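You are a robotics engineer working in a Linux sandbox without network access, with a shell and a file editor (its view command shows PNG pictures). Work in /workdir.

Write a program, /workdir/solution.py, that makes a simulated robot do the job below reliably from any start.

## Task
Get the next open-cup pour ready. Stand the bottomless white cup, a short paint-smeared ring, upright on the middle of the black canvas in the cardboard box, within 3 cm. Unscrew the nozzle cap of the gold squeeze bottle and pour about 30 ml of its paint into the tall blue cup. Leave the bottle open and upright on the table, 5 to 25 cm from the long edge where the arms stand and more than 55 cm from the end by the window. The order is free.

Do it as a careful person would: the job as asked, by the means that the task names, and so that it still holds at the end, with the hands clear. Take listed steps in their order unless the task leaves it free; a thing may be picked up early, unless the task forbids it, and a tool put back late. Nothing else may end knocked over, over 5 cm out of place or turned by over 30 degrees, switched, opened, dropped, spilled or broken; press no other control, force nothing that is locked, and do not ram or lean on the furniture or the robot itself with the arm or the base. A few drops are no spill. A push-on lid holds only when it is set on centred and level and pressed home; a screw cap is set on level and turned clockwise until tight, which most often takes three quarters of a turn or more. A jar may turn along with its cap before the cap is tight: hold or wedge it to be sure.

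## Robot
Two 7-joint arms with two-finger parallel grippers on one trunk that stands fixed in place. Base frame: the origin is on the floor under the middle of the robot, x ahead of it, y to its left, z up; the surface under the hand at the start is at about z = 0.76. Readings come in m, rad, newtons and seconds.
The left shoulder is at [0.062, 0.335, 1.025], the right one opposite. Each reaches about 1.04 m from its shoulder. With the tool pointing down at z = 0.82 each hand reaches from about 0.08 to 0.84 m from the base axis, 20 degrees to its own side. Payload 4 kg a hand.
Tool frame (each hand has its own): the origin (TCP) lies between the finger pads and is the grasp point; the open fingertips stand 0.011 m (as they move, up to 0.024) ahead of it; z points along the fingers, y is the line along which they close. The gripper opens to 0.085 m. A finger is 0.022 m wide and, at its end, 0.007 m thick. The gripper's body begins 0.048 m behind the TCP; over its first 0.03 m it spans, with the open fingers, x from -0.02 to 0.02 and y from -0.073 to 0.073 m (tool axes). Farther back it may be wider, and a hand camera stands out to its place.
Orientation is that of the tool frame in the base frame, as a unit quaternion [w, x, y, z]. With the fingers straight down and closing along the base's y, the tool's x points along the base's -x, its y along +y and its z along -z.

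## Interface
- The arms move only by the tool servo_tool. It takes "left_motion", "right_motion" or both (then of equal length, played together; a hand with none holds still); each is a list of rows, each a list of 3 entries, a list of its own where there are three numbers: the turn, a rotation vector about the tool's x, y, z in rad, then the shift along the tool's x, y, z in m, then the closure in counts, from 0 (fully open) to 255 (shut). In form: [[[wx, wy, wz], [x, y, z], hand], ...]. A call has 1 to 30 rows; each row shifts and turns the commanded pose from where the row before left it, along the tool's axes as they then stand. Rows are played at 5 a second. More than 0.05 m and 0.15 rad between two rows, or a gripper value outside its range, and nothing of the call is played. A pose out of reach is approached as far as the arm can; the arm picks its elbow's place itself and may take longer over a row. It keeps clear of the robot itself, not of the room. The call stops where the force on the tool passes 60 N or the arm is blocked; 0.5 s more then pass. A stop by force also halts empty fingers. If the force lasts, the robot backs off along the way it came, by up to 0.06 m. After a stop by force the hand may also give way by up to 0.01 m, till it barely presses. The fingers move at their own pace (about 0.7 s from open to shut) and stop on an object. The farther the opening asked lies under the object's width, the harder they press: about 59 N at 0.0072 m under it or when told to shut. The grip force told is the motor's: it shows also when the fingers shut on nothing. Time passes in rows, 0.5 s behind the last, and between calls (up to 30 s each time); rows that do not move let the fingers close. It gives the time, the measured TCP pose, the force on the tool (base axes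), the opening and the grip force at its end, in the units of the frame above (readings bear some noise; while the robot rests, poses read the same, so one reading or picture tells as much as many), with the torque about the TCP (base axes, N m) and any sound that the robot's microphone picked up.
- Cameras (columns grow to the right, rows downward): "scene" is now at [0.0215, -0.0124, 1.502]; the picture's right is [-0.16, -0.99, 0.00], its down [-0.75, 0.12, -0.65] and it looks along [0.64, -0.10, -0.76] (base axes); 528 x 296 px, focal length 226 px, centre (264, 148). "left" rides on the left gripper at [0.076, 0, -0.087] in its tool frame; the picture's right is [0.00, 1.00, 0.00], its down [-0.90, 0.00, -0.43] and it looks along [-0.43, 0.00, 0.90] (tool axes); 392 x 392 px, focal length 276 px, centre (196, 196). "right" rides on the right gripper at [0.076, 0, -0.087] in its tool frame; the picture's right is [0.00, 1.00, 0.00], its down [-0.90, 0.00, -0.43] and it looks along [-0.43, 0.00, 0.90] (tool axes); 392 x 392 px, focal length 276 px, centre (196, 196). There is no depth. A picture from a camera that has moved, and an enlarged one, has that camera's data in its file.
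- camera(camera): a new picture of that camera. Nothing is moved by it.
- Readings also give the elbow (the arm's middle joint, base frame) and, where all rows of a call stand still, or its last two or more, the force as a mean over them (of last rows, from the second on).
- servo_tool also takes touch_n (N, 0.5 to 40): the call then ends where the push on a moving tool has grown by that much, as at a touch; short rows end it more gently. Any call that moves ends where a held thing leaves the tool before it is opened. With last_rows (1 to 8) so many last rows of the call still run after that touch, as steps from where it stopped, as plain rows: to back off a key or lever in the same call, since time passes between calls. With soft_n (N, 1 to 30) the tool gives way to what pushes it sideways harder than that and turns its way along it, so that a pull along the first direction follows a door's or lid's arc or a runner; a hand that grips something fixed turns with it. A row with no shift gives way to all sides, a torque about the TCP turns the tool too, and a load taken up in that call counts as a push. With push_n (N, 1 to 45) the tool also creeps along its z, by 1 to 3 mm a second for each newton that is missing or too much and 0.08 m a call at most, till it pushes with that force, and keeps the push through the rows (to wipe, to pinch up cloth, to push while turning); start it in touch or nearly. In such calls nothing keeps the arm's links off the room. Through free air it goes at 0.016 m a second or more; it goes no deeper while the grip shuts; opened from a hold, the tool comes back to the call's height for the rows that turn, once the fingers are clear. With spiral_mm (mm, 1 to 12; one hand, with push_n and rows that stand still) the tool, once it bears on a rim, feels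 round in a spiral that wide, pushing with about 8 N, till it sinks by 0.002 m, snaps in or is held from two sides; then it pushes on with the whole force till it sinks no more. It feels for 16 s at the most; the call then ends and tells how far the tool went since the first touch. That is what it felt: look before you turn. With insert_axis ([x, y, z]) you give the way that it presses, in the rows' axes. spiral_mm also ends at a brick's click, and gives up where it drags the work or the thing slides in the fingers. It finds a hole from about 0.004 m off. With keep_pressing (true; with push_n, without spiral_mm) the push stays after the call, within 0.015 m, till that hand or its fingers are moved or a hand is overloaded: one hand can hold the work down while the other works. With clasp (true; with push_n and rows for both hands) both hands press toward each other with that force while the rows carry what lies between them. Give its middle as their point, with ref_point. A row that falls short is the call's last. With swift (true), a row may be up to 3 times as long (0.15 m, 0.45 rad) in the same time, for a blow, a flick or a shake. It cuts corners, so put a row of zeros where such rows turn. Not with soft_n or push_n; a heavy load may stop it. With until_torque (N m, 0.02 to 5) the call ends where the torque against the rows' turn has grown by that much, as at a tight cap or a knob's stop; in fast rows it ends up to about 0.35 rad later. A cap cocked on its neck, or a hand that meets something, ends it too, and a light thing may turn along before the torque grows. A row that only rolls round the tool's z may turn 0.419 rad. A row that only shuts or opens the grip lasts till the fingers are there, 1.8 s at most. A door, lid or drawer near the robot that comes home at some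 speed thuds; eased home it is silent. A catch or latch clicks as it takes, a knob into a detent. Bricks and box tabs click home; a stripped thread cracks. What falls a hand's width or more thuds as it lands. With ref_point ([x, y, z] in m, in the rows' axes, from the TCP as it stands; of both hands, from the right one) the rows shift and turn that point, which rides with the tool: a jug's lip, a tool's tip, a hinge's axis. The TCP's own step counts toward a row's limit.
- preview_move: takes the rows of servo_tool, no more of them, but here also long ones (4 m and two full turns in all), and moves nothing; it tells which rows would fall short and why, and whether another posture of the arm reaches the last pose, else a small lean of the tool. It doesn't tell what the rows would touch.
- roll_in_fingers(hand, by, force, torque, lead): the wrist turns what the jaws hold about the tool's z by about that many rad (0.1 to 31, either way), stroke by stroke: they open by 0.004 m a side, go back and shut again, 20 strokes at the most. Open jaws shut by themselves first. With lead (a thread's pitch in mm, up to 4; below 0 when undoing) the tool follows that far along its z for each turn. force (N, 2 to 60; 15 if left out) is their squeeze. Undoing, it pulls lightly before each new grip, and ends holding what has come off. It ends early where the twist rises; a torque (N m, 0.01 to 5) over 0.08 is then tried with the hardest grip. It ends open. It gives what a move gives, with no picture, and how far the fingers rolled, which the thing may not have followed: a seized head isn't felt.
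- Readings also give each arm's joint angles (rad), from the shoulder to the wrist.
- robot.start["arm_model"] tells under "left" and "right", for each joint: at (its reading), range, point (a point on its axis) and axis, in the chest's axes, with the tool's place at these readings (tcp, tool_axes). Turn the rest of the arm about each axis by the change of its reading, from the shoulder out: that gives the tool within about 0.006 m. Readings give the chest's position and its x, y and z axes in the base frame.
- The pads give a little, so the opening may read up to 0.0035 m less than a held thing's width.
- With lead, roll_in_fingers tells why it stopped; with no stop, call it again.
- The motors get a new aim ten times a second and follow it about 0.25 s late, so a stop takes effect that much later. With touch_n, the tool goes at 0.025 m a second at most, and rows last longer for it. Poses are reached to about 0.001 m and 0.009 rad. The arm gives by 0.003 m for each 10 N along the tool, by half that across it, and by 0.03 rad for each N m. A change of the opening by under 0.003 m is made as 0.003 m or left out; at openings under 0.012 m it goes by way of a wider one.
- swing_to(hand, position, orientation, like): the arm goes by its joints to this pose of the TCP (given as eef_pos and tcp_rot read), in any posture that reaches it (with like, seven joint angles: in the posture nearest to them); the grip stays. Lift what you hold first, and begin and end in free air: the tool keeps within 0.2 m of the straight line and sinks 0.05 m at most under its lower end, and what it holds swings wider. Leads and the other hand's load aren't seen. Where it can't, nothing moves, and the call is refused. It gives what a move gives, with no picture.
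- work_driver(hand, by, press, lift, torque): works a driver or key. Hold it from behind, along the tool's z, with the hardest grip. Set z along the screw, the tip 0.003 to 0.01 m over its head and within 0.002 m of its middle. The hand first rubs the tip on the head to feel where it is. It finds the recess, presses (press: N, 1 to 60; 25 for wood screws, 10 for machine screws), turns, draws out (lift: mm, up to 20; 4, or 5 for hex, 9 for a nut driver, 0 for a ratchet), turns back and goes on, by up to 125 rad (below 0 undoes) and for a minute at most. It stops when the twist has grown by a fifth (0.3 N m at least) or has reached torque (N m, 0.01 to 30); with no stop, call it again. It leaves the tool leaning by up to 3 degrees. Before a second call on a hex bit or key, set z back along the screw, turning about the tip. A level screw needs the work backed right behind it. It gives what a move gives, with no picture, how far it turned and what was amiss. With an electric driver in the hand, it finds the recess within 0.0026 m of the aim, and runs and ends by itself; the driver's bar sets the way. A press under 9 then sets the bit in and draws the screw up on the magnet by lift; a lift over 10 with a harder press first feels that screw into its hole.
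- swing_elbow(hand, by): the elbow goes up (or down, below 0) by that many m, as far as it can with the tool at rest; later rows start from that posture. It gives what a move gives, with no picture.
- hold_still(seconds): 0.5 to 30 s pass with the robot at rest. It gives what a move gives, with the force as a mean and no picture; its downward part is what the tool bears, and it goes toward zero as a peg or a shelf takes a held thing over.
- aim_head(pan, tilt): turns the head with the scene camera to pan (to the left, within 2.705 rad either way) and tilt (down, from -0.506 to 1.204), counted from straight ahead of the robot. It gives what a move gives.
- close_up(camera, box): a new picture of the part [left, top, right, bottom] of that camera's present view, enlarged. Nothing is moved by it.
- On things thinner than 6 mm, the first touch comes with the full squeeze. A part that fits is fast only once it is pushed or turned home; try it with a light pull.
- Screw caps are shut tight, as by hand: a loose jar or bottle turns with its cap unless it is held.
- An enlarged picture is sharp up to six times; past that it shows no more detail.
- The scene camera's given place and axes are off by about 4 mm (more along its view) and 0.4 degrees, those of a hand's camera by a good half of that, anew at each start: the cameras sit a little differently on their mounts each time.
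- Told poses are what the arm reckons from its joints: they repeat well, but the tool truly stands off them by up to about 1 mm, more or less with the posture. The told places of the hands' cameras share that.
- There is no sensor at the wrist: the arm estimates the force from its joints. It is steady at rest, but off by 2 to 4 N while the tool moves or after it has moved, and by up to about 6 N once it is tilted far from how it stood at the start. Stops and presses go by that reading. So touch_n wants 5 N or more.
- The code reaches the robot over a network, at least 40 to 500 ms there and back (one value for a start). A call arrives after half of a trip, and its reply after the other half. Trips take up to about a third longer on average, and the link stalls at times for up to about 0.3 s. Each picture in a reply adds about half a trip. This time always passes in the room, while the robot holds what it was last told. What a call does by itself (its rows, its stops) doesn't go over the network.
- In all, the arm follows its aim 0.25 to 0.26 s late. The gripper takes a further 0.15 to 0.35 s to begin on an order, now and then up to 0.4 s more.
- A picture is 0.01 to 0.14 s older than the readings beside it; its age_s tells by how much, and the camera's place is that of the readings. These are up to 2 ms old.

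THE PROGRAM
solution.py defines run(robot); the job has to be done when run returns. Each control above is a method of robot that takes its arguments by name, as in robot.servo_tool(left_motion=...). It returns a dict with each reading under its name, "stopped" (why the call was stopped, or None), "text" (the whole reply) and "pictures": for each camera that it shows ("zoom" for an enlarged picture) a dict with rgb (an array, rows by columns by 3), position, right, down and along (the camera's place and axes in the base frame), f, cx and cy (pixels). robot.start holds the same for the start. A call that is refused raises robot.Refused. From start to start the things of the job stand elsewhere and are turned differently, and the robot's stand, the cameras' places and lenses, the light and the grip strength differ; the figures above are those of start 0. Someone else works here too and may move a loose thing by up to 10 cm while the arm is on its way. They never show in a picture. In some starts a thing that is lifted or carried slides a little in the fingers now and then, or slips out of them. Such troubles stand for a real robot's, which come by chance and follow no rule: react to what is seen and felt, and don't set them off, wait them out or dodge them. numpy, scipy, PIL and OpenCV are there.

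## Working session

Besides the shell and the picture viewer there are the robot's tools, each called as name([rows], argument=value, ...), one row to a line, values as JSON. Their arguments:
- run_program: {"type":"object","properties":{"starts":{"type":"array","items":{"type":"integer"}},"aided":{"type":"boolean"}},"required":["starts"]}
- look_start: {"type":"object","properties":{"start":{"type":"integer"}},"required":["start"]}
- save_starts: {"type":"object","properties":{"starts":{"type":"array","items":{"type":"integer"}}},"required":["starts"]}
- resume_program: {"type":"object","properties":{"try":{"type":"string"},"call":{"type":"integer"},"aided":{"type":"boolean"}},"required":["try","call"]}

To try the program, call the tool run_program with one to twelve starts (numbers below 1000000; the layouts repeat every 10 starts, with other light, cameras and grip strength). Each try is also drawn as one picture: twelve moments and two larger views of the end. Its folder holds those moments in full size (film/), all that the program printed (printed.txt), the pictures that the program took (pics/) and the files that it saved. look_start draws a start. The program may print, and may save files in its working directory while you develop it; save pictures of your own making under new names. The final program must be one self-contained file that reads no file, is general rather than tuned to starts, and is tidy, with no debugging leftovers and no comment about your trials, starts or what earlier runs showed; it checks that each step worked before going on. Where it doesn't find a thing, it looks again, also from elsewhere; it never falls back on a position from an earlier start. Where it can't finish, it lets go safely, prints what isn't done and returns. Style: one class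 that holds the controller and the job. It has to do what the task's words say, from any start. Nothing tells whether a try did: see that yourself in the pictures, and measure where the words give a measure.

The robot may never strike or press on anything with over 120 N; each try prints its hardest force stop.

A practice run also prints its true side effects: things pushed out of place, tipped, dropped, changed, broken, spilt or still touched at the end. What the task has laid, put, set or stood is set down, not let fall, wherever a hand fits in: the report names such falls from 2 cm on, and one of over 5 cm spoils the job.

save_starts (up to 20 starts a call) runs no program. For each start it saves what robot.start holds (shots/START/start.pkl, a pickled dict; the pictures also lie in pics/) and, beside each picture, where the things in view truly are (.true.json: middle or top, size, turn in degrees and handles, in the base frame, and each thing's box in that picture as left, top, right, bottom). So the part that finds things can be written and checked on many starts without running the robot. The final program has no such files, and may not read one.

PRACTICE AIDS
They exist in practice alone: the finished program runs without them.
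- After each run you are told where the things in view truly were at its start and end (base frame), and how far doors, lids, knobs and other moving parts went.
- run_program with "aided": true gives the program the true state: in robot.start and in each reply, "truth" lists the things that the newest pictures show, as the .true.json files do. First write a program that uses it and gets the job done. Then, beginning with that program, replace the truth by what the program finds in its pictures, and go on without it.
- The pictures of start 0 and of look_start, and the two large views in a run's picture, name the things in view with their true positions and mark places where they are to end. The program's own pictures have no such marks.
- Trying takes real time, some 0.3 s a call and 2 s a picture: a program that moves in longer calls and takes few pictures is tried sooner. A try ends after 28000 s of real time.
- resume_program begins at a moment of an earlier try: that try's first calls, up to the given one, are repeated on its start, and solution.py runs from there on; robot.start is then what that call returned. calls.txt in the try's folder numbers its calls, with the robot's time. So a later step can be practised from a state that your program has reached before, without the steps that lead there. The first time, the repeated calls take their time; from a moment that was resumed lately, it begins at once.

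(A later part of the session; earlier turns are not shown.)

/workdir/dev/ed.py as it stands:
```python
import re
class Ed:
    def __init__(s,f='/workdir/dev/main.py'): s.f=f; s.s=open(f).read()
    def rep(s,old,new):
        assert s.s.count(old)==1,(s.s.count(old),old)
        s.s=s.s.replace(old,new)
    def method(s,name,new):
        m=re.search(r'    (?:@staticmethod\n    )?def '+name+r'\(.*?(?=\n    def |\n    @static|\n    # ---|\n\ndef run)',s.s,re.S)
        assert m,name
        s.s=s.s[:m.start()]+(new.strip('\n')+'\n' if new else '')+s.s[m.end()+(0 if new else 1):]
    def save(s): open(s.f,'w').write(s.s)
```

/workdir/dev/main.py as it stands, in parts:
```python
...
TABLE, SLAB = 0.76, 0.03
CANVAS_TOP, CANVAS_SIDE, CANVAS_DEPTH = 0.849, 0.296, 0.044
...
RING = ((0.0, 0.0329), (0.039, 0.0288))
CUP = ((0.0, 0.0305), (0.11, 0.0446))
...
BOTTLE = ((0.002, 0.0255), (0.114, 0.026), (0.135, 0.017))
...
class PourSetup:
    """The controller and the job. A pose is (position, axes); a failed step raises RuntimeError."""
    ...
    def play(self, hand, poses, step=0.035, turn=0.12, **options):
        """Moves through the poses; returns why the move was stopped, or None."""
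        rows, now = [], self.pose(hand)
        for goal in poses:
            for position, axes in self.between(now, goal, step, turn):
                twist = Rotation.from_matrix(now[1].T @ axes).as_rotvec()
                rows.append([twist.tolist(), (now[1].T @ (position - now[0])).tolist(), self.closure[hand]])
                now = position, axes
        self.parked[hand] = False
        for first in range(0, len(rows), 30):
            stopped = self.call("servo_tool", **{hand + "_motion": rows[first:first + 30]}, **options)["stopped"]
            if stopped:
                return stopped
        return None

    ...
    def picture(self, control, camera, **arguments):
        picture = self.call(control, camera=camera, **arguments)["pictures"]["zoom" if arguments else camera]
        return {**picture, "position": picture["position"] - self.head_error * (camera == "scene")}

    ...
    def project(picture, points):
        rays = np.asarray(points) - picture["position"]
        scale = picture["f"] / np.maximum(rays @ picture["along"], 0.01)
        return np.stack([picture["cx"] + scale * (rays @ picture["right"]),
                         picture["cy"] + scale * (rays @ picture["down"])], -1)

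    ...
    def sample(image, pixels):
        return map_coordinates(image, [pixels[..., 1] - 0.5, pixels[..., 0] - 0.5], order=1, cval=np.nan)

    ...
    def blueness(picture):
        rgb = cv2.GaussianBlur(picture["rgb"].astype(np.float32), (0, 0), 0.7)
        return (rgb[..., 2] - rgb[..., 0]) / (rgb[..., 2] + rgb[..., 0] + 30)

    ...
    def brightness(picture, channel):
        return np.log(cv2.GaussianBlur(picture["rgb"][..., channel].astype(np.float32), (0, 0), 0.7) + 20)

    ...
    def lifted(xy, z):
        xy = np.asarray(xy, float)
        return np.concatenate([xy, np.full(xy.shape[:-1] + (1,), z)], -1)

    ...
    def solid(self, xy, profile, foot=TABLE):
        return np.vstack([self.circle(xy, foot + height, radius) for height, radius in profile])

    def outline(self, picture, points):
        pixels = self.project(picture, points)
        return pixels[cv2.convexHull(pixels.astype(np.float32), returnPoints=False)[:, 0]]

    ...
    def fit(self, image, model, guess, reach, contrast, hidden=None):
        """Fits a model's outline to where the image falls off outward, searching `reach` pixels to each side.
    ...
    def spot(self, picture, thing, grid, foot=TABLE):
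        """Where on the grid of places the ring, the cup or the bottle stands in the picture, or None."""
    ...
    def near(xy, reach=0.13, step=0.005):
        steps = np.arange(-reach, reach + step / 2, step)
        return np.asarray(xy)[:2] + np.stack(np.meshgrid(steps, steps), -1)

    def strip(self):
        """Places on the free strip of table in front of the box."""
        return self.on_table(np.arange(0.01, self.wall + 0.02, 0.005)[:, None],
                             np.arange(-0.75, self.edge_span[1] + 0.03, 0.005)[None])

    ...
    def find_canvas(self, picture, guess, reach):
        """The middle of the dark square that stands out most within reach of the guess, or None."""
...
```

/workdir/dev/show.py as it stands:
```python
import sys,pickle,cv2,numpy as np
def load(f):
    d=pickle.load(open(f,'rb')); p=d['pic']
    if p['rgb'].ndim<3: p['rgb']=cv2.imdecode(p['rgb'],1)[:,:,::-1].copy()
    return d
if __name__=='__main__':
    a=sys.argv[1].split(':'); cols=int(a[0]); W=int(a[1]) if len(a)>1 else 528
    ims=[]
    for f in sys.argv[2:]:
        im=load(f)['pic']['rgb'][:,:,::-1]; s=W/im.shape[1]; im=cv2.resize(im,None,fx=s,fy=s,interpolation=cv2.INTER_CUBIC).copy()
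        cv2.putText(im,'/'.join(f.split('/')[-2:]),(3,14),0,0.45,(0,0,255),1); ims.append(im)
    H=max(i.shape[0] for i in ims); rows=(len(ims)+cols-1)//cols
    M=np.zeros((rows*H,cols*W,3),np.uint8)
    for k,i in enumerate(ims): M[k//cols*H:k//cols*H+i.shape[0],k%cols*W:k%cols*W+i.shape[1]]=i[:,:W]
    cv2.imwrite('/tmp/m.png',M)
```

View /tmp/m.png

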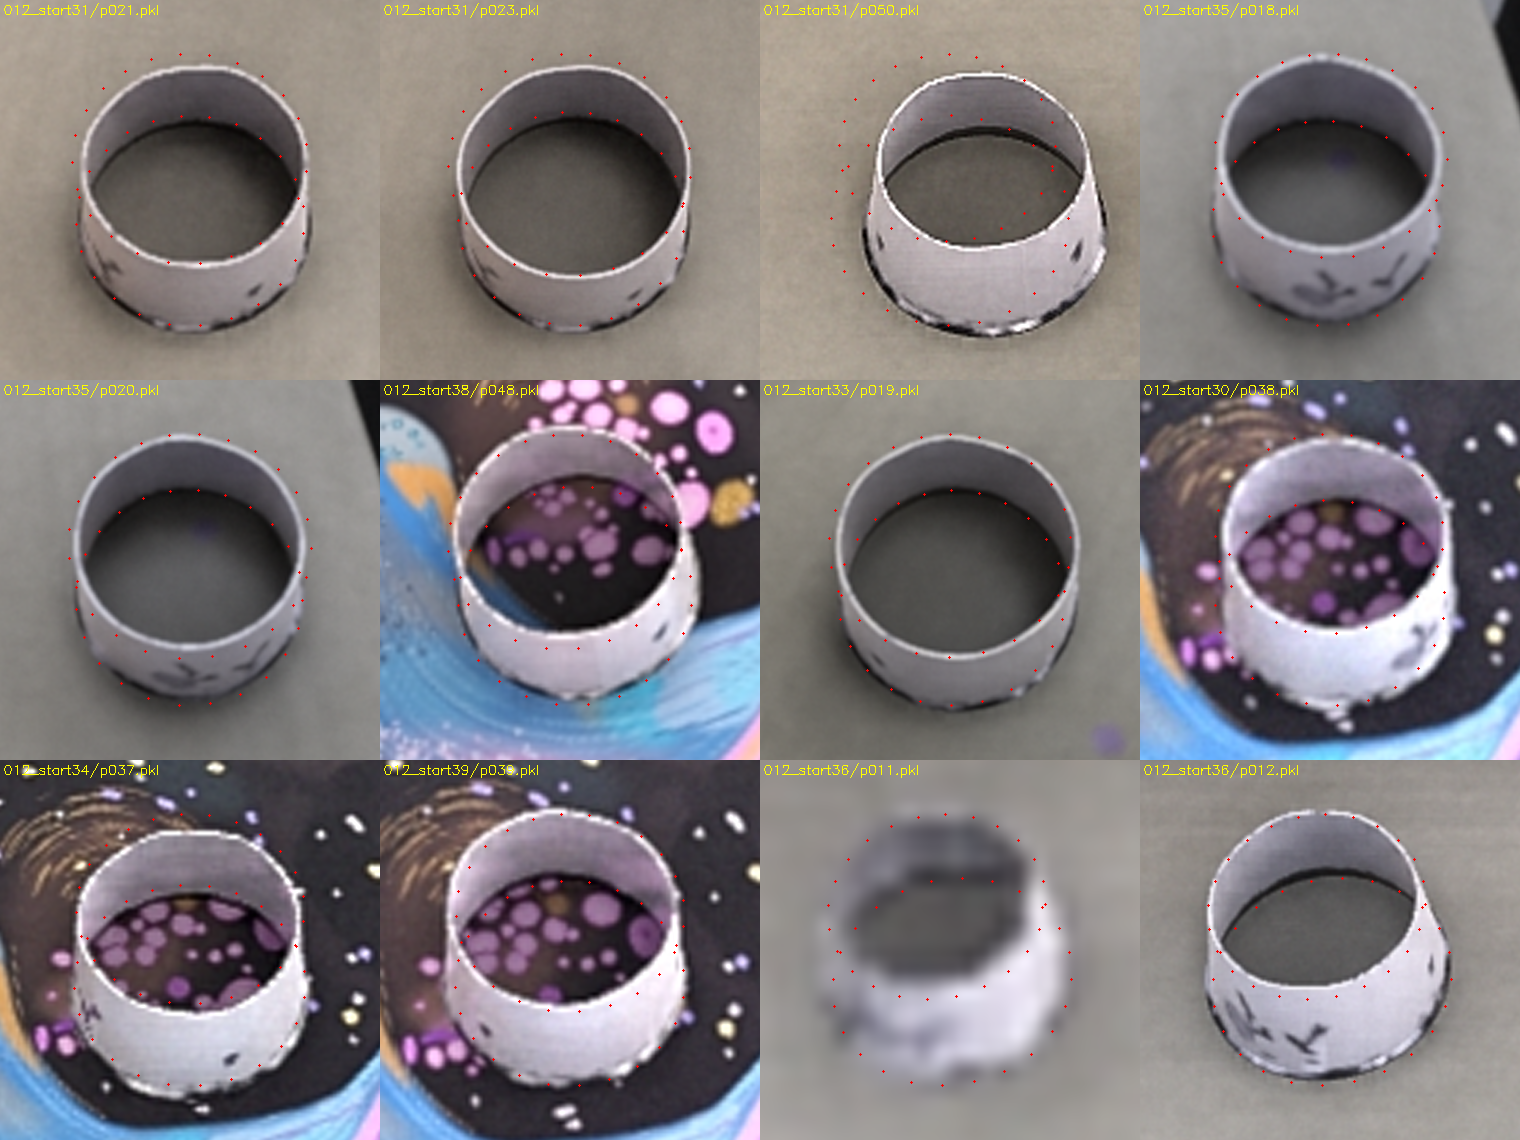

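```bash
cd /workdir/dev; cat > t13.py <<'E'
# ring detector on all saved pictures
import sys,glob,pickle,json,numpy as np
from show import load
from main import *
np.set_printoptions(precision=3,suppress=True,linewidth=200)
class R: start=None
j=PourSetup(R); j.edge_slope=0; j.wall=0.3; j.edge_span=(-0.9,0.54)
pos=[];neg=[]
for f in sorted(sum([glob.glob(f'../runs/{r}_start*/p[0-9]*.pkl') for r in sys.argv[1:]],[])):
    d=load(f); p=d['pic']; T=d['truth']; t=T.get('bottomless plastic cup')
    if t is None or 'wet black canvas' not in T: continue
    j.edge=T['wet black canvas']['centre'][0]-0.638
    who='>'.join(d['who']); c=np.array(t['centre']); foot=t['foot_top_z'][0]
    if d['cam']=='right' or 'look_into' in who or 'canvas' in who and 'ring_on' not in who: continue
    up=t['tilt']<5 and (abs(foot-0.76)<0.003 or abs(foot-0.849)<0.003)
    px=j.project(p,j.solid(c[:2],RING,foot)); H,W=p['rgb'].shape[:2]
    inview=(px>0).all() and (px[:,0]<W).all() and (px[:,1]<H).all()
    if 'ring_on' in who: grid,z=j.near(T['wet black canvas']['centre'],0.14),CANVAS_TOP
    elif d['cam']=='scene' and not d['zoom']: grid,z=j.strip(),TABLE
    elif d['cam']=='scene':
        ray=p['along']+(W/2-p['cx'])/p['f']*p['right']+(H/2-p['cy'])/p['f']*p['down']; grid,z=j.near((p['position']+ray*(0.78-p['position'][2])/ray[2])[:2],0.03),TABLE
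    elif 'track' in who and 'pick_ring' in who: grid,z=j.near(d['places']['ring'],0.04),TABLE
    else: continue
    there=up and inview and abs(foot-z)<0.003 and np.abs(grid-c[:2]).max(-1).min()<0.004
    xy=j.spot(p,'ring',grid,z)
    err=None if xy is None else round(1000*np.linalg.norm(xy-c[:2]),1)
    (pos if there else neg).append((f[8:],d['cam'],d['zoom'],err,j.last_share))
    if 'ring_on' in who:
        g=j.near(c[:2]+[0,0.11],0.06); xy=j.spot(p,'ring',g,z); neg.append((f[8:],'off',0,None if xy is None else 999,j.last_share))
best=lambda r:max(r[4]) if r[4] else 0
print('pos',len(pos),'missed',sum(r[3] is None for r in pos))
for r in sorted(pos,key=best)[:14]: print(r)
print('worst err');[print(r) for r in sorted([r for r in pos if r[3]],key=lambda r:-r[3]*(1 if r[1]=='scene' else 3))[:5]]
print('neg',len(neg),'accepted',sum(r[3] is not None for r in neg))
for r in sorted(neg,key=best)[::-1][:10]: print(r)
print('neg zoom/hand');[print(r) for r in sorted([r for r in neg if r[1]!='scene' or r[2]],key=best)[::-1][:6]]
E
time python t13.py 012
```

```text
pos 120 missed 8
('012_start38/p048.pkl', 'left', False, None, [0.23, 0.46, 0.36, 0.2])
('012_start31/p056.pkl', 'scene', True, None, [0.58])
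('012_start34/p005.pkl', 'scene', False, None, [0.52, 0.3, 0.61, 0.6])
('012_start37/p020.pkl', 'scene', False, None, [0.34, 0.5, 0.61, 0.56])
('012_start34/p012.pkl', 'scene', False, None, [0.5, 0.3, 0.61, 0.62])
('012_start34/p014.pkl', 'scene', False, None, [0.52, 0.3, 0.61, 0.62])
('012_start31/p039.pkl', 'scene', True, None, [0.63])
('012_start31/p070.pkl', 'scene', False, None, [0.56, 0.65, 0.55, 0.57])
('012_start31/p077.pkl', 'scene', True, np.float64(9.1), [0.69])
('012_start31/p017.pkl', 'scene', False, np.float64(13.4), [0.4, 0.71, 0.6, 0.62])
('012_start31/p078.pkl', 'scene', False, np.float64(10.9), [0.71, 0.6, 0.6, 0.55])
('012_start34/p006.pkl', 'scene', False, np.float64(533.3), [0.52, 0.3, 0.58, 0.72])
('012_start34/p008.pkl', 'scene', False, np.float64(533.5), [0.5, 0.3, 0.58, 0.72])
('012_start31/p088.pkl', 'scene', False, np.float64(10.4), [0.73, 0.57, 0.51, 0.62])
worst err
('012_start35/p080.pkl', 'scene', False, np.float64(852.7), [0.58, 0.82, 0.82, 0.62])
('012_start35/p100.pkl', 'scene', False, np.float64(701.4), [0.47, 0.79, 0.46, 0.6])
('012_start31/p100.pkl', 'scene', False, np.float64(563.0), [0.57, 0.85, 0.73, 0.49])
('012_start34/p008.pkl', 'scene', False, np.float64(533.5), [0.5, 0.3, 0.58, 0.72])
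('012_start34/p006.pkl', 'scene', False, np.float64(533.3), [0.52, 0.3, 0.58, 0.72])
neg 128 accepted 41
('012_start34/p101.pkl', 'scene', False, np.float64(361.0), [0.93, 0.61, 0.75, 0.64])
('012_start39/p103.pkl', 'scene', False, np.float64(415.4), [0.84, 0.62, 0.57, 0.77])
('012_start30/p090.pkl', 'scene', False, np.float64(544.0), [0.75, 0.73, 0.83, 0.43])
('012_start33/p094.pkl', 'scene', False, np.float64(361.4), [0.58, 0.59, 0.81, 0.37])
('012_start32/p033.pkl', 'scene', False, np.float64(363.4), [0.72, 0.46, 0.8, 0.55])
('012_start39/p083.pkl', 'scene', False, np.float64(549.2), [0.6, 0.66, 0.78, 0.7])
('012_start32/p051.pkl', 'scene', False, np.float64(581.3), [0.65, 0.5, 0.77, 0.58])
('012_start32/p049.pkl', 'scene', False, np.float64(581.6), [0.7, 0.5, 0.77, 0.52])
('012_start39/p043.pkl', 'scene', False, np.float64(356.6), [0.32, 0.63, 0.76, 0.45])
('012_start36/p051.pkl', 'scene', False, np.float64(100.2), [0.27, 0.59, 0.51, 0.76])
neg zoom/hand
('012_start34/p009.pkl', 'scene', True, None, [0.48, 0.15])
('012_start33/p056.pkl', 'scene', True, None, [0.43])
('012_start38/p038.pkl', 'off', 0, None, [0.29, 0.24, 0.33, 0.4])
('012_start31/p033.pkl', 'scene', True, None, [0.39, 0.3, 0.38])
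('012_start30/p038.pkl', 'off', 0, None, [0.25, 0.39, 0.25, 0.29])
('012_start38/p048.pkl', 'off', 0, None, [0.37, 0.24, 0.32, 0.23])
real	0m29.901s
user	0m27.728s
sys	0m2.164s
```

```bash
cd /workdir/dev; R=../runs/012_start; python show.py 2:792 ${R}34/p006.pkl ${R}34/p101.pkl ${R}35/p080.pkl ${R}31/p070.pkl
```

```text
(no output)
```

View /tmp/m.png

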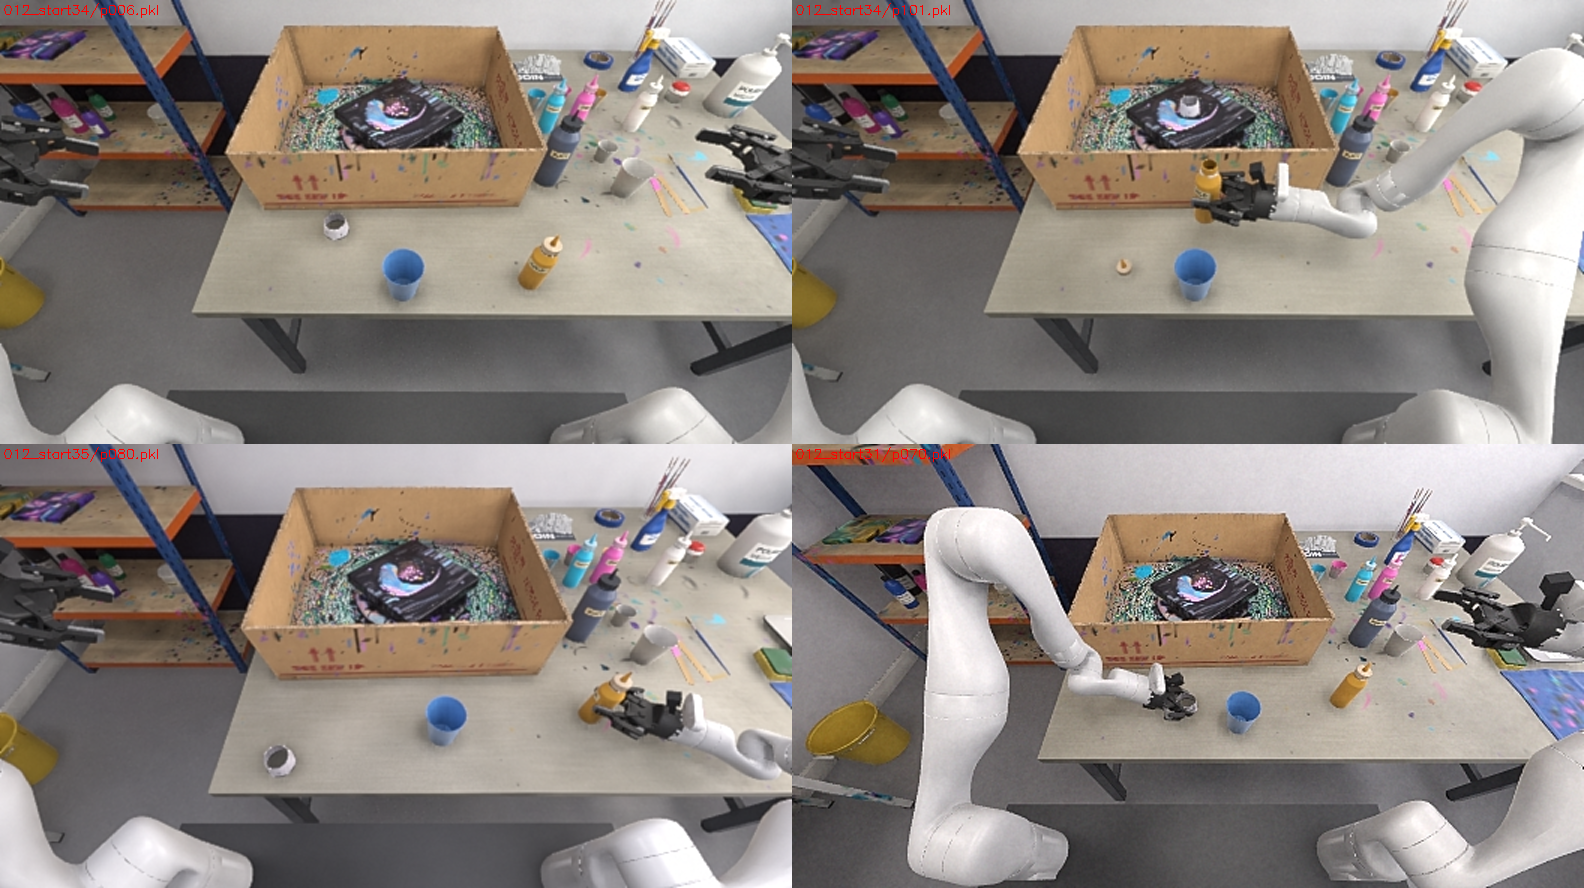

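```bash
cd /workdir/dev; cp main.py main_v3.py; cat > /tmp/e.py <<'E'
from ed import Ed
e=Ed()
e.method('spot','''
    def ring_likeness(self, picture, grid, foot):
        """For each place, how much it looks like the ring there: white outside, grey inside, a shaded floor."""
        middles = self.lifted(grid, foot + RING[1][0] / 2)
        toward = picture["position"] - middles
        shift = RING[1][0] / 2 * toward[..., None, :2] / toward[..., None, 2:]
        pattern = self.near((0, 0), 0.048, 0.006).reshape(-1, 2)
        top = np.linalg.norm(pattern + shift, axis=-1) < RING[1][1] - 0.001
        bottom = np.linalg.norm(pattern - shift, axis=-1) < RING[0][1] - 0.002
        pixels = self.project(picture, middles[..., None, :] + self.lifted(pattern, 0))
        seen = np.where(top | bottom, self.sample(self.brightness(picture, 2), pixels), 0)
        weights = (top | bottom) / (top | bottom).sum(-1, keepdims=True)
        seen, expected = (values - (weights * values).sum(-1, keepdims=True) for values in (seen, 1 - top * (0.4 + 0.6 * bottom)))
        spread = (weights * seen ** 2).sum(-1) + 0.1 ** 2
        match = (weights * seen * expected).sum(-1) / np.sqrt(spread * (weights * expected ** 2).sum(-1))
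        tint = (weights * (top != bottom) * np.abs(np.nan_to_num(self.sample(self.blueness(picture), pixels)))).sum(-1)
        return np.nan_to_num(match - 2 * tint, nan=-1)

    def spot_ring(self, picture, grid, foot):
        for reach, step in ((0.005, 0.0015), (0.0015, 0.0005), (0, 1)):
            likeness = self.ring_likeness(picture, grid.reshape(-1, 2), foot)
            xy = grid.reshape(-1, 2)[likeness.argmax()]
            grid = self.near(xy, reach, step)
        self.last_share = [round(float(likeness.max()), 2)]  # DEV
        return xy if likeness.max() > 0.6 else None

    def spot(self, picture, thing, grid, foot=TABLE):
        """Where on the grid of places the ring, the cup or the bottle stands in the picture, or None."""
        def model(xy):
            return [self.outline(picture, self.solid(xy, profile))]

        if thing == "ring":
            return self.spot_ring(picture, grid, foot)
        profile, colour = (CUP, 0.15) if thing == "cup" else (BOTTLE, -0.5)
        image = np.sign(colour) * self.blueness(picture)
        surface = [(height, 0.92 * np.interp(height, *zip(*profile))) for height in (0.003, 0.04, 0.075, 0.11)]
        tints = self.sample(image, self.project(picture, self.lifted(grid, 0)[:, :, None] + self.solid((0, 0), surface)[::5]))
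        score = np.nan_to_num(tints / abs(colour), nan=0.4).clip(0, 1).mean(-1)
        peaks = np.argwhere((score == maximum_filter(score, 9)) & (score > 0.45))
        fits = [(None, 0.5)]
        for row, column in sorted(peaks, key=lambda peak: -score[tuple(peak)])[:4]:
            distance = np.linalg.norm(self.lifted(grid[row, column], TABLE + 0.03) - picture["position"])
            fits.append(self.fit(image, model, grid[row, column], 0.012 * picture["f"] / distance, 0.06))
        self.last_share = [round(float(f[1]), 2) for f in fits[1:]]  # DEV
        return max(fits, key=lambda found: found[1])[0]
''')
e.save()
E
python /tmp/e.py 2>&1 || PYTHONPATH=. python /tmp/e.py; time python t13.py 012
```

```text
Traceback (most recent call last):
  File "/tmp/e.py", line 1, in <module>
    from ed import Ed
ModuleNotFoundError: No module named 'ed'
pos 120 missed 0
('012_start31/p027.pkl', 'scene', False, np.float64(72.5), [0.68])
('012_start31/p120.pkl', 'scene', False, np.float64(579.0), [0.7])
('012_start33/p012.pkl', 'scene', True, np.float64(10.2), [0.7])
('012_start35/p100.pkl', 'scene', False, np.float64(837.3), [0.71])
('012_start30/p012.pkl', 'scene', True, np.float64(8.3), [0.75])
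('012_start31/p070.pkl', 'scene', False, np.float64(76.0), [0.75])
('012_start31/p083.pkl', 'scene', False, np.float64(10.0), [0.75])
('012_start31/p128.pkl', 'scene', False, np.float64(10.0), [0.75])
('012_start31/p148.pkl', 'scene', False, np.float64(10.0), [0.75])
('012_start37/p020.pkl', 'scene', False, np.float64(39.0), [0.75])
('012_start31/p052.pkl', 'scene', False, np.float64(13.5), [0.76])
('012_start31/p076.pkl', 'scene', False, np.float64(10.0), [0.76])
('012_start31/p078.pkl', 'scene', False, np.float64(10.0), [0.76])
('012_start31/p090.pkl', 'scene', False, np.float64(10.0), [0.76])
worst err
('012_start35/p100.pkl', 'scene', False, np.float64(837.3), [0.71])
('012_start31/p120.pkl', 'scene', False, np.float64(579.0), [0.7])
('012_start31/p070.pkl', 'scene', False, np.float64(76.0), [0.75])
('012_start31/p027.pkl', 'scene', False, np.float64(72.5), [0.68])
('012_start37/p020.pkl', 'scene', False, np.float64(39.0), [0.75])
neg 128 accepted 30
('012_start32/p095.pkl', 'scene', False, np.float64(360.5), [0.78])
('012_start37/p085.pkl', 'scene', False, np.float64(479.3), [0.76])
('012_start37/p077.pkl', 'scene', False, np.float64(479.3), [0.76])
('012_start30/p090.pkl', 'scene', False, np.float64(558.7), [0.76])
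('012_start33/p094.pkl', 'scene', False, np.float64(259.8), [0.75])
('012_start38/p126.pkl', 'scene', False, np.float64(378.4), [0.74])
('012_start36/p121.pkl', 'scene', False, np.float64(176.0), [0.74])
('012_start34/p101.pkl', 'scene', False, np.float64(415.5), [0.73])
('012_start32/p076.pkl', 'scene', False, np.float64(475.1), [0.73])
('012_start32/p110.pkl', 'scene', False, np.float64(453.4), [0.71])
neg zoom/hand
('012_start38/p048.pkl', 'off', 0, None, [0.58])
('012_start33/p048.pkl', 'scene', True, None, [0.57])
('012_start33/p056.pkl', 'scene', True, None, [0.56])
('012_start39/p039.pkl', 'off', 0, None, [0.55])
('012_start37/p054.pkl', 'off', 0, None, [0.54])
('012_start36/p052.pkl', 'scene', True, None, [0.54])
real	3m53.842s
user	3m9.125s
sys	0m44.751s
```

```bash
cd /workdir/dev; export PYTHONPATH=/workdir/dev; cat > /tmp/e.py <<'E'
from ed import Ed
e=Ed()
e.method('ring_likeness','''
    def ring_likeness(self, picture, places, foot):
        """For each place, how much it looks like the ring there: white walls all round a shaded floor."""
        toward = picture["position"][:2] - places
        bearings = np.arctan2(toward[:, 1], toward[:, 0])[:, None] + np.linspace(-0.85, 0.85, 9)
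        outward = np.stack([np.cos(bearings), np.sin(bearings)], -1)

        def shades(image, heights, radii):
            points = [self.lifted(places[:, None] + radius * outward, foot + height) for height, radius in zip(heights, radii)]
            return self.sample(image, self.project(picture, np.array(points)))

        (_, wide), (top, narrow) = RING
        light, contrasts = self.brightness(picture, 2), []
        for heights, radii in (((top - 0.003, top), (narrow, narrow - 0.004)), ((0.007, 0), (-wide, 0.002 - wide)),
                               ((0.015, top), (wide - 0.002, narrow - 0.008)), ((0.018, 0), (0.002 - wide, 0.005 - wide))):
            wall, floor = shades(light, heights, radii)
            contrasts.append(((wall - floor) / 0.25).clip(-1, 1).mean(1) + 0.05 * (wall - floor).mean(1).clip(0, 1))
        tint = np.abs(shades(self.blueness(picture), (0.02, 0.02), (wide, -wide))).mean((0, 2))
        return np.nan_to_num((np.min(contrasts, 0) + np.mean(contrasts, 0)) / 2 - 2 * tint, nan=-1)
''')
e.save()
E
python /tmp/e.py; time python t13.py 012
```

```text
Traceback (most recent call last):
  File "/workdir/dev/t13.py", line 3, in <module>
    from show import load
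  File "/workdir/dev/show.py", line 1, in <module>
    import sys,pickle,cv2,numpy as np
ModuleNotFoundError: No module named 'cv2'

real	0m0.119s
user	0m0.173s
sys	0m0.016s
```

```bash
cd /workdir/dev; echo $PYTHONPATH; cat > e <<'E'
#!/bin/bash
# usage: ./e < script  (Ed instance is e)
cd /workdir/dev; (echo "from ed import Ed; e=Ed()"; cat; echo "e.save()") | python -
E
chmod +x e; time python t13.py 012
```

```text
pos 120 missed 2
('012_start31/p120.pkl', 'scene', False, None, [0.48])
('012_start31/p027.pkl', 'scene', False, None, [0.56])
('012_start35/p100.pkl', 'scene', False, np.float64(678.1), [0.61])
('012_start31/p148.pkl', 'scene', False, np.float64(421.7), [0.66])
('012_start36/p005.pkl', 'scene', False, np.float64(5.5), [0.66])
('012_start36/p007.pkl', 'scene', False, np.float64(5.5), [0.66])
('012_start31/p015.pkl', 'scene', False, np.float64(17.0), [0.67])
('012_start31/p076.pkl', 'scene', False, np.float64(12.5), [0.67])
('012_start36/p011.pkl', 'scene', False, np.float64(5.0), [0.67])
('012_start36/p013.pkl', 'scene', False, np.float64(5.0), [0.67])
('012_start31/p078.pkl', 'scene', False, np.float64(13.5), [0.68])
('012_start31/p128.pkl', 'scene', False, np.float64(13.5), [0.68])
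('012_start36/p004.pkl', 'scene', False, np.float64(5.0), [0.68])
('012_start31/p017.pkl', 'scene', False, np.float64(13.8), [0.69])
worst err
('012_start35/p100.pkl', 'scene', False, np.float64(678.1), [0.61])
('012_start31/p148.pkl', 'scene', False, np.float64(421.7), [0.66])
('012_start31/p070.pkl', 'scene', False, np.float64(79.1), [0.7])
('012_start37/p020.pkl', 'scene', False, np.float64(46.0), [0.74])
('012_start38/p038.pkl', 'left', False, np.float64(6.8), [0.97])
neg 128 accepted 18
('012_start34/p101.pkl', 'scene', False, np.float64(364.6), [0.85])
('012_start30/p090.pkl', 'scene', False, np.float64(544.2), [0.81])
('012_start38/p126.pkl', 'scene', False, np.float64(579.8), [0.79])
('012_start33/p094.pkl', 'scene', False, np.float64(362.6), [0.78])
('012_start32/p110.pkl', 'scene', False, np.float64(381.2), [0.76])
('012_start32/p076.pkl', 'scene', False, np.float64(474.8), [0.76])
('012_start32/p095.pkl', 'scene', False, np.float64(395.0), [0.75])
('012_start34/p081.pkl', 'scene', False, np.float64(569.3), [0.74])
('012_start32/p068.pkl', 'scene', False, np.float64(475.3), [0.72])
('012_start37/p077.pkl', 'scene', False, np.float64(429.4), [0.71])
neg zoom/hand
('012_start34/p037.pkl', 'off', 0, None, [0.53])
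('012_start38/p048.pkl', 'off', 0, None, [0.51])
('012_start39/p039.pkl', 'off', 0, None, [0.5])
('012_start38/p038.pkl', 'off', 0, None, [0.49])
('012_start32/p045.pkl', 'off', 0, None, [0.49])
('012_start37/p054.pkl', 'off', 0, None, [0.48])
real	0m35.220s
user	0m30.628s
sys	0m4.606s
```

```bash
cd /workdir/dev; cat >> t13.py <<'E'
z=[r for r in pos if r[1]!='scene' or r[2]]
print('pos zoom/hand',sorted(best(r) for r in z)); print('hand err',sorted(float(r[3]) for r in z if r[1]!='scene'))
print('survey neg',sorted(best(r) for r in neg if r[1]=='scene' and not r[2])[::-4])
E
python t13.py 012 | tail -3
```

```text
pos zoom/hand [0.89, 0.93, 0.93, 0.94, 0.95, 0.97, 0.97, 0.98, 0.99, 0.99, 0.99, 1.0, 1.0, 1.0, 1.0, 1.0, 1.0, 1.0, 1.0, 1.0, 1.0, 1.01, 1.02, 1.02, 1.02, 1.02, 1.02, 1.02]
hand err [0.5, 2.0, 2.1, 3.2, 4.1, 5.1, 6.8]
survey neg [0.85, 0.76, 0.72, 0.7, 0.61, 0.58, 0.53, 0.48, 0.46, 0.45, 0.45, 0.44, 0.42, 0.41, 0.35, 0.35, 0.33, 0.33, 0.32, 0.31, 0.27]
```

```bash
cd /workdir/dev; ./e <<'E'
e.method('spot_ring','''
    def spot_ring(self, picture, grid, foot):
        places = grid.reshape(-1, 2)
        places = self.near(places[self.ring_likeness(picture, places, foot).argmax()], 0.008, 0.0005).reshape(-1, 2)
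        likeness = self.ring_likeness(picture, places, foot)
        xy = np.average(places, 0, np.exp(likeness / 0.04))
        coarse = np.linalg.norm(self.lifted(xy, foot) - picture["position"]) / picture["f"] > 0.002
        self.last_share = [round(float(likeness.max()), 2)]  # DEV
        return xy if likeness.max() > (0.5 if coarse else 0.7) else None
''')
E
sed -i "s/elif 'track' in who and 'pick_ring' in who:/elif 'track' in who and 'ring' in d['places'] and np.linalg.norm(np.subtract(d['s']['left_eef_pos'],c))<0.15:/" t13.py; cat >> t13.py <<'E'
print('parked neg',sorted(best(r) for r in neg if r[1]=='scene' and not r[2] and r[0][9:11] in ('33','36') and 30<int(r[0][-7:-4])<62))
E
python t13.py 012 | tail -4
```

```text
pos zoom/hand [0.78, 0.79, 0.81, 0.81, 0.83, 0.84, 0.89, 0.92, 0.93, 0.93, 0.94, 0.94, 0.94, 0.95, 0.95, 0.96, 0.96, 0.97, 0.97, 0.97, 0.97, 0.98, 0.98, 0.99, 0.99, 0.99, 0.99, 0.99, 0.99, 1.0, 1.0, 1.0, 1.0, 1.0, 1.0, 1.0, 1.0, 1.0, 1.0, 1.0, 1.0, 1.0, 1.0, 1.01, 1.01, 1.01, 1.01, 1.02, 1.02, 1.02, 1.02, 1.02, 1.02, 1.02, 1.02, 1.02, 1.02, 1.02]
hand err [0.3, 0.6, 0.6, 0.8, 1.1, 1.2, 1.3, 1.4, 1.4, 1.4, 1.5, 1.6, 1.6, 1.7, 2.0, 2.2, 2.2, 2.2, 2.3, 2.4, 2.5, 2.5, 2.9, 3.1, 3.4, 3.8, 3.9, 3.9, 4.0, 4.1, 4.1, 4.1, 4.3, 5.0, 5.2, 18.1, 18.1]
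survey neg [0.85, 0.76, 0.72, 0.7, 0.61, 0.59, 0.53, 0.48, 0.46, 0.45, 0.45, 0.44, 0.42, 0.41, 0.35, 0.35, 0.33, 0.33, 0.32, 0.31, 0.27]
parked neg [0.33, 0.33, 0.33, 0.33, 0.35, 0.35, 0.35, 0.41, 0.42, 0.42, 0.42, 0.42, 0.43, 0.44, 0.44, 0.45, 0.45, 0.45, 0.48, 0.48, 0.49]
```

```bash
cd /workdir/dev; sed -n '36,48p;103,116p' ../runs/012_start31/log.txt | sed -e 's/servo_tool//; s/  */ /g' | cut -c1-240; R=../runs/012_start; python show.py 4:392 ${R}31/p028.pkl ${R}31/p071.pkl ${R}32/p034.pkl ${R}33/p028.pkl  ${R}38/p115.pkl ${R}32/p089.pkl ${R}35/p132.pkl ${R}32/p084.pkl
```

```text
22 47.5 place_ring>pick_ring>move left [0.4306, 0.079, 0.831] q [-0. 0.7 -0.11 2.24 1.52 -0.74 -0.28] el 1.3462 F [2.4, -2.4, 0.7] op 0.0853 0.1 
23 47.5 track>look>picture camera {'camera': 'left'}
 spot ring [0.4404 0.028 ] [0.69] err [-1.5925 -0.985 ] true [0.442 0.029 0.779]
24 49.5 pick_ring>take_ring>move left [0.4316, 0.0796, 0.8313] q [-0.01 0.7 -0.11 2.25 1.5 -0.74 -0.25] el 1.3459 F [3.6, -2.5, 0.5] op 0.0853 0.2 
25 53.0 place_ring>pick_ring>take_ring left [0.4401, 0.0281, 0.7848] q [ 0.11 0.85 -0.14 2.19 1.25 -0.71 -0.08] el 1.3019 F [1.5, -1.4, 0.8] op 0.0853 0.0 
26 55.0 take_ring>take>grip left [0.4397, 0.0283, 0.7858] q [ 0.11 0.85 -0.14 2.18 1.27 -0.7 -0.1 ] el 1.3019 F [1.3, -1.2, 2.2] op 0.0649 0.9 
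TROUBLE the fingers missed the ring
27 55.0 look>picture camera {'camera': 'scene'}
28 55.0 look>picture camera {'camera': 'left'}
29 55.0 look>picture camera {'camera': 'right'}
 MOVED bottomless plastic cup [0.44, 0.026, 0.779] -> [0.432, 0.017, 0.779] tilt 0
30 57.6 park>lift_clear>move left [0.4397, 0.0274, 0.9368] q [ 0.1 0.44 -0.16 2.12 1.79 -0.7 -0.84] el 1.4062 F [-0.3, -1.3, 1.5] op 0.0552 0.1 stopped in row 5 (left hand): the held thing left the tool; the commanded pose is now the measur
31 59.1 pick_ring>survey>aim_head aim_head {'pan': 0.0, 'tilt': 0.92}
65 92.5 place_ring>pick_ring>move left [0.4212, 0.0683, 0.8311] q [ 0.02 0.7 -0.12 2.27 1.45 -0.73 -0.22] el 1.3459 F [2.2, -0.3, 0.6] op 0.0853 0.1 
66 92.5 track>look>picture camera {'camera': 'left'}
 spot ring [0.4298 0.0163] [0.66] err [-2.1591 -0.7416] true [0.432 0.017 0.779]
67 93.8 pick_ring>take_ring>move left [0.4212, 0.0677, 0.8323] q [ 0.02 0.7 -0.12 2.27 1.45 -0.72 -0.23] el 1.348 F [3.2, -0.2, -0.5] op 0.0853 0.2 
68 97.3 place_ring>pick_ring>take_ring left [0.4289, 0.0154, 0.7849] q [ 0.17 0.85 -0.13 2.21 1.19 -0.71 -0.06] el 1.3041 F [2.8, -1.4, 0.6] op 0.0853 0.0 
 MOVED bottomless plastic cup [0.432, 0.017, 0.779] -> [0.43, 0.015, 0.78] tilt 0
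69 99.5 take_ring>take>grip left [0.4287, 0.0159, 0.7854] q [ 0.16 0.85 -0.13 2.21 1.19 -0.72 -0.06] el 1.3029 F [2.4, 0.4, 0.8] op 0.0512 26.4 
TROUBLE the fingers missed the ring
70 99.5 look>picture camera {'camera': 'scene'}
71 99.5 look>picture camera {'camera': 'left'}
72 99.5 look>picture camera {'camera': 'right'}
73 101.8 park>grip left [0.4287, 0.0159, 0.7854] q [ 0.16 0.85 -0.13 2.21 1.2 -0.72 -0.06] el 1.303 F [2.6, 0.2, 0.8] op 0.0752 0.0 
74 104.7 park>lift_clear>move left [0.4296, 0.0146, 1.1204] q [ 0.16 0.12 -0.11 1.83 2.23 -0.99 -1.57] el 1.4431 F [0.2, -0.4, -1.3] op 0.0752 0.0 
75 108.5 park>swing swing_to left [0.3796, 0.4608, 1.1501] q [-0.97 0.33 0.06 1.55 2.38 -1.89 -0.9 ] el 1.4233 F [2.5, -0.8, -0.1] op 0.0752 0.0 
```

View /tmp/m.png

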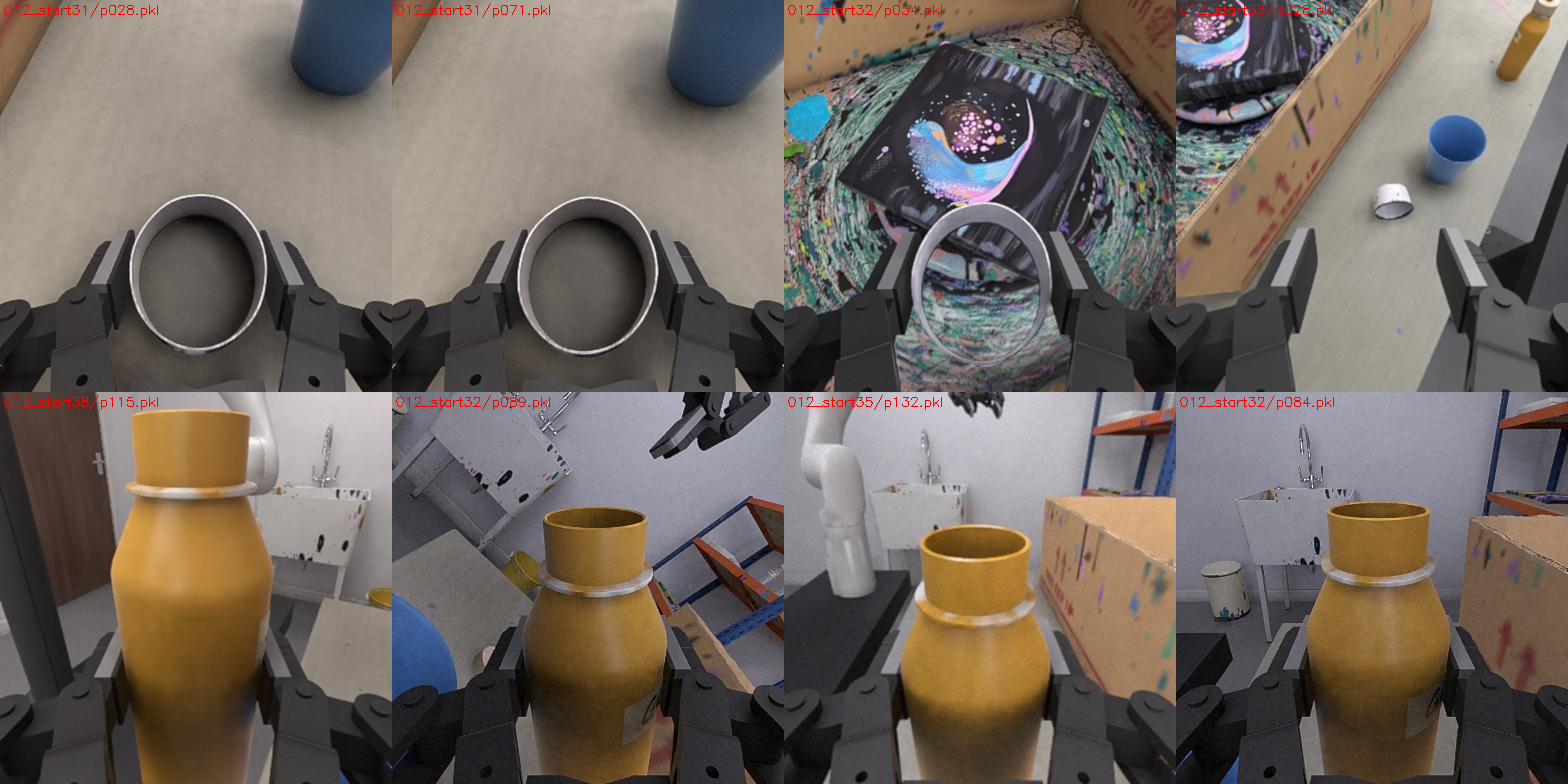

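```bash
cd /workdir/dev; sed -i 's/return xy if likeness.max() > (0.5 if coarse else 0.7) else None/return xy if likeness.max() > (0.52 if coarse else 0.65) else None/' main.py; cat > t8.py <<'E'
import sys,glob,numpy as np,time
from show import load
from main import *
np.set_printoptions(precision=1,suppress=True,linewidth=200)
class R: start=None
j=PourSetup(R); ims=[]; out=[]
rng=np.random.default_rng(0)
for f in sorted(sum([glob.glob(f'../runs/{r}_start*/p[0-9]*.pkl') for r in sys.argv[1:]],[])):
    d=load(f); who='>'.join(d['who']); p=d['pic']
    if not('refine_canvas' in who or ('survey_canvas' in who and d['zoom'])): continue
    t=d['truth']['wet black canvas']; c=np.array(t['centre'][:2]); hand=d['cam']=='left'
    errs=[]
    for k in range(3):
        g=c+rng.uniform(-1,1,2)*(0.016 if hand else 0.06)
        xy=j.find_canvas(p,g,0.11 if hand else 0.2); errs.append(999 if xy is None else 1000*np.linalg.norm(xy-c))
    print(f[8:],d['cam'],np.array(errs),round(j.last_share[0],2),round((j.last_share[1]-t['yaw']+45)%90-45,1))
    if max(errs)>12 and hand:
        im=cv2.resize(p['rgb'][:,:,::-1],None,fx=2,fy=2,interpolation=cv2.INTER_CUBIC)
        for cc,yaw,col in ((c,t['yaw'],(0,255,0)),(xy,j.last_share[1],(0,0,255))):
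            for z in (CANVAS_TOP,CANVAS_TOP-CANVAS_DEPTH):
                a=np.radians(yaw+45+90*np.arange(4)); q=j.project(p,j.lifted(cc+CANVAS_SIDE/2**.5*np.c_[np.cos(a),np.sin(a)],z))
                cv2.polylines(im,[(2*q).astype(np.int32)],True,col,1)
        ims.append(im)
if ims: cv2.imwrite('/tmp/m.png',np.hstack(ims[:2]))
E
time python t8.py 012
```

```text
012_start30/p010.pkl scene [10.6 11.2 10.3] 0.45 0.7
012_start30/p031.pkl left [3.6 4.1 3.4] 0.57 0.0
012_start30/p040.pkl left [3.6 3.7 3.4] 0.55 0.7
012_start31/p011.pkl scene [13.3 13.9 13.7] 0.48 1.3
012_start32/p010.pkl scene [5.1 5.  4.5] 0.42 0.7
012_start32/p031.pkl left [3.8 3.1 2.2] 0.57 0.0
012_start32/p038.pkl left [3.5 3.6 3.3] 0.54 0.7
012_start32/p047.pkl left [4.2 5.2 5.4] 0.55 0.7
012_start33/p010.pkl scene [8.2 7.2 7.5] 0.45 0.0
012_start34/p011.pkl scene [7.2 6.3 6.5] 0.43 0.0
012_start34/p030.pkl left [8.3 7.8 7.1] 0.52 0.7
012_start34/p039.pkl left [6.7 6.7 8. ] 0.52 0.7
012_start35/p011.pkl scene [9.5 8.6 8.8] 0.47 0.7
012_start36/p010.pkl scene [0.3 0.6 0.3] 0.44 0.0
012_start37/p010.pkl scene [8.5 9.3 8.3] 0.42 0.0
012_start37/p047.pkl left [5.7 5.2 6.3] 0.51 0.7
012_start37/p056.pkl left [6.3 5.2 6.2] 0.51 0.7
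012_start38/p010.pkl scene [5.8 6.2 4.9] 0.48 0.0
012_start38/p031.pkl left [5.2 4.9 6.1] 0.61 0.0
012_start38/p040.pkl left [5.4 4.3 4. ] 0.62 -0.7
012_start38/p046.pkl left [4.2 6.  5.6] 0.63 -0.7
012_start39/p011.pkl scene [14.1 15.1 13.5] 0.43 0.7
012_start39/p032.pkl left [ 2.  37.   2.6] 0.61 0.7
012_start39/p041.pkl left [2.3 2.5 3.2] 0.6 0.0
real	0m17.987s
user	0m17.908s
sys	0m0.224s
```

```bash
cd /workdir/dev; ./e <<'E'
e.rep("for step, band in ((0.012, 0.016), (0.004, 0.007), (0.0015, 0.004)):\n            grid, found = self.near(guess, reach, step).reshape(-1, 2), []",
      "for span, step, band in ((reach, 0.012, 0.016), (0.056, 0.004, 0.007), (0.006, 0.0015, 0.004)):\n            grid, found = self.near(guess, span, step).reshape(-1, 2), []")
e.rep("reach, yaws = 1.5 * step, yaw + np.linspace(-1, 1, 7) * (yaws[1] - yaws[0])","yaws = yaw + np.linspace(-1.5, 1.5, 9) * (yaws[1] - yaws[0])")
E
sed -i 's/for k in range(3)/for k in range(8)/' t8.py; time python t8.py 012
```

```text
012_start30/p010.pkl scene [11.  10.5 11.4 11.6 10.4 10.  11.2 10.3] 0.45 0.8
012_start30/p031.pkl left [2.4 3.4 2.6 3.6 3.8 3.6 3.1 3. ] 0.58 0.0
012_start30/p040.pkl left [3.2 2.7 2.5 3.1 2.7 2.1 3.  2.9] 0.55 0.0
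012_start31/p011.pkl scene [13.8 13.  13.7 13.2 14.1 14.6 14.2 13.1] 0.47 0.8
012_start32/p010.pkl scene [5.3 5.6 4.  5.3 5.5 5.  5.3 4.7] 0.43 0.8
012_start32/p031.pkl left [3.5 2.6 2.2 2.3 2.5 3.5 3.2 3.2] 0.57 0.0
012_start32/p038.pkl left [4.4 4.7 4.2 4.6 4.8 3.9 4.  4.1] 0.53 0.8
012_start32/p047.pkl left [4.6 4.8 4.4 4.7 4.5 4.7 5.  4.7] 0.55 0.8
012_start33/p010.pkl scene [7.3 8.1 8.  7.1 7.5 7.6 7.7 7.7] 0.46 0.0
012_start34/p011.pkl scene [6.6 6.8 7.  7.1 7.  7.  6.4 6.4] 0.43 0.0
012_start34/p030.pkl left [7.2 6.9 8.2 7.5 8.2 7.7 6.3 7.4] 0.52 0.8
012_start34/p039.pkl left [7.1 6.6 6.2 6.2 7.  6.2 6.3 6. ] 0.51 0.0
012_start35/p011.pkl scene [8.8 8.6 8.9 9.8 9.4 8.9 9.6 9.3] 0.47 0.8
012_start36/p010.pkl scene [0.2 0.5 0.5 0.8 1.2 0.1 0.8 0.8] 0.44 0.0
012_start37/p010.pkl scene [9.3 8.4 8.9 8.4 8.7 9.5 8.6 8.4] 0.42 0.0
012_start37/p047.pkl left [6.1 6.5 5.9 5.3 5.8 6.6 5.6 6. ] 0.5 0.0
012_start37/p056.pkl left [6.3 6.7 6.2 5.2 6.7 6.4 6.8 4.8] 0.51 0.0
012_start38/p010.pkl scene [4.9 5.8 5.4 5.6 5.3 5.6 6.1 6.4] 0.48 0.0
012_start38/p031.pkl left [5.5 5.7 5.1 4.9 6.7 5.6 5.7 6.6] 0.61 0.0
012_start38/p040.pkl left [5.3 5.7 4.8 4.7 4.8 4.9 5.5 4.3] 0.62 0.0
012_start38/p046.pkl left [4.3 5.7 4.4 5.  6.1 4.3 5.2 4.6] 0.62 -0.8
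012_start39/p011.pkl scene [13.3 13.4 14.6 13.  15.3 15.4 13.6 13.7] 0.41 0.8
012_start39/p032.pkl left [2.6 2.6 1.6 2.5 2.6 2.3 2.9 2.3] 0.6 0.8
012_start39/p041.pkl left [2.5 2.2 3.  2.5 2.4 2.4 2.7 2.7] 0.6 -0.1
real	0m54.677s
user	0m54.627s
sys	0m0.228s
```

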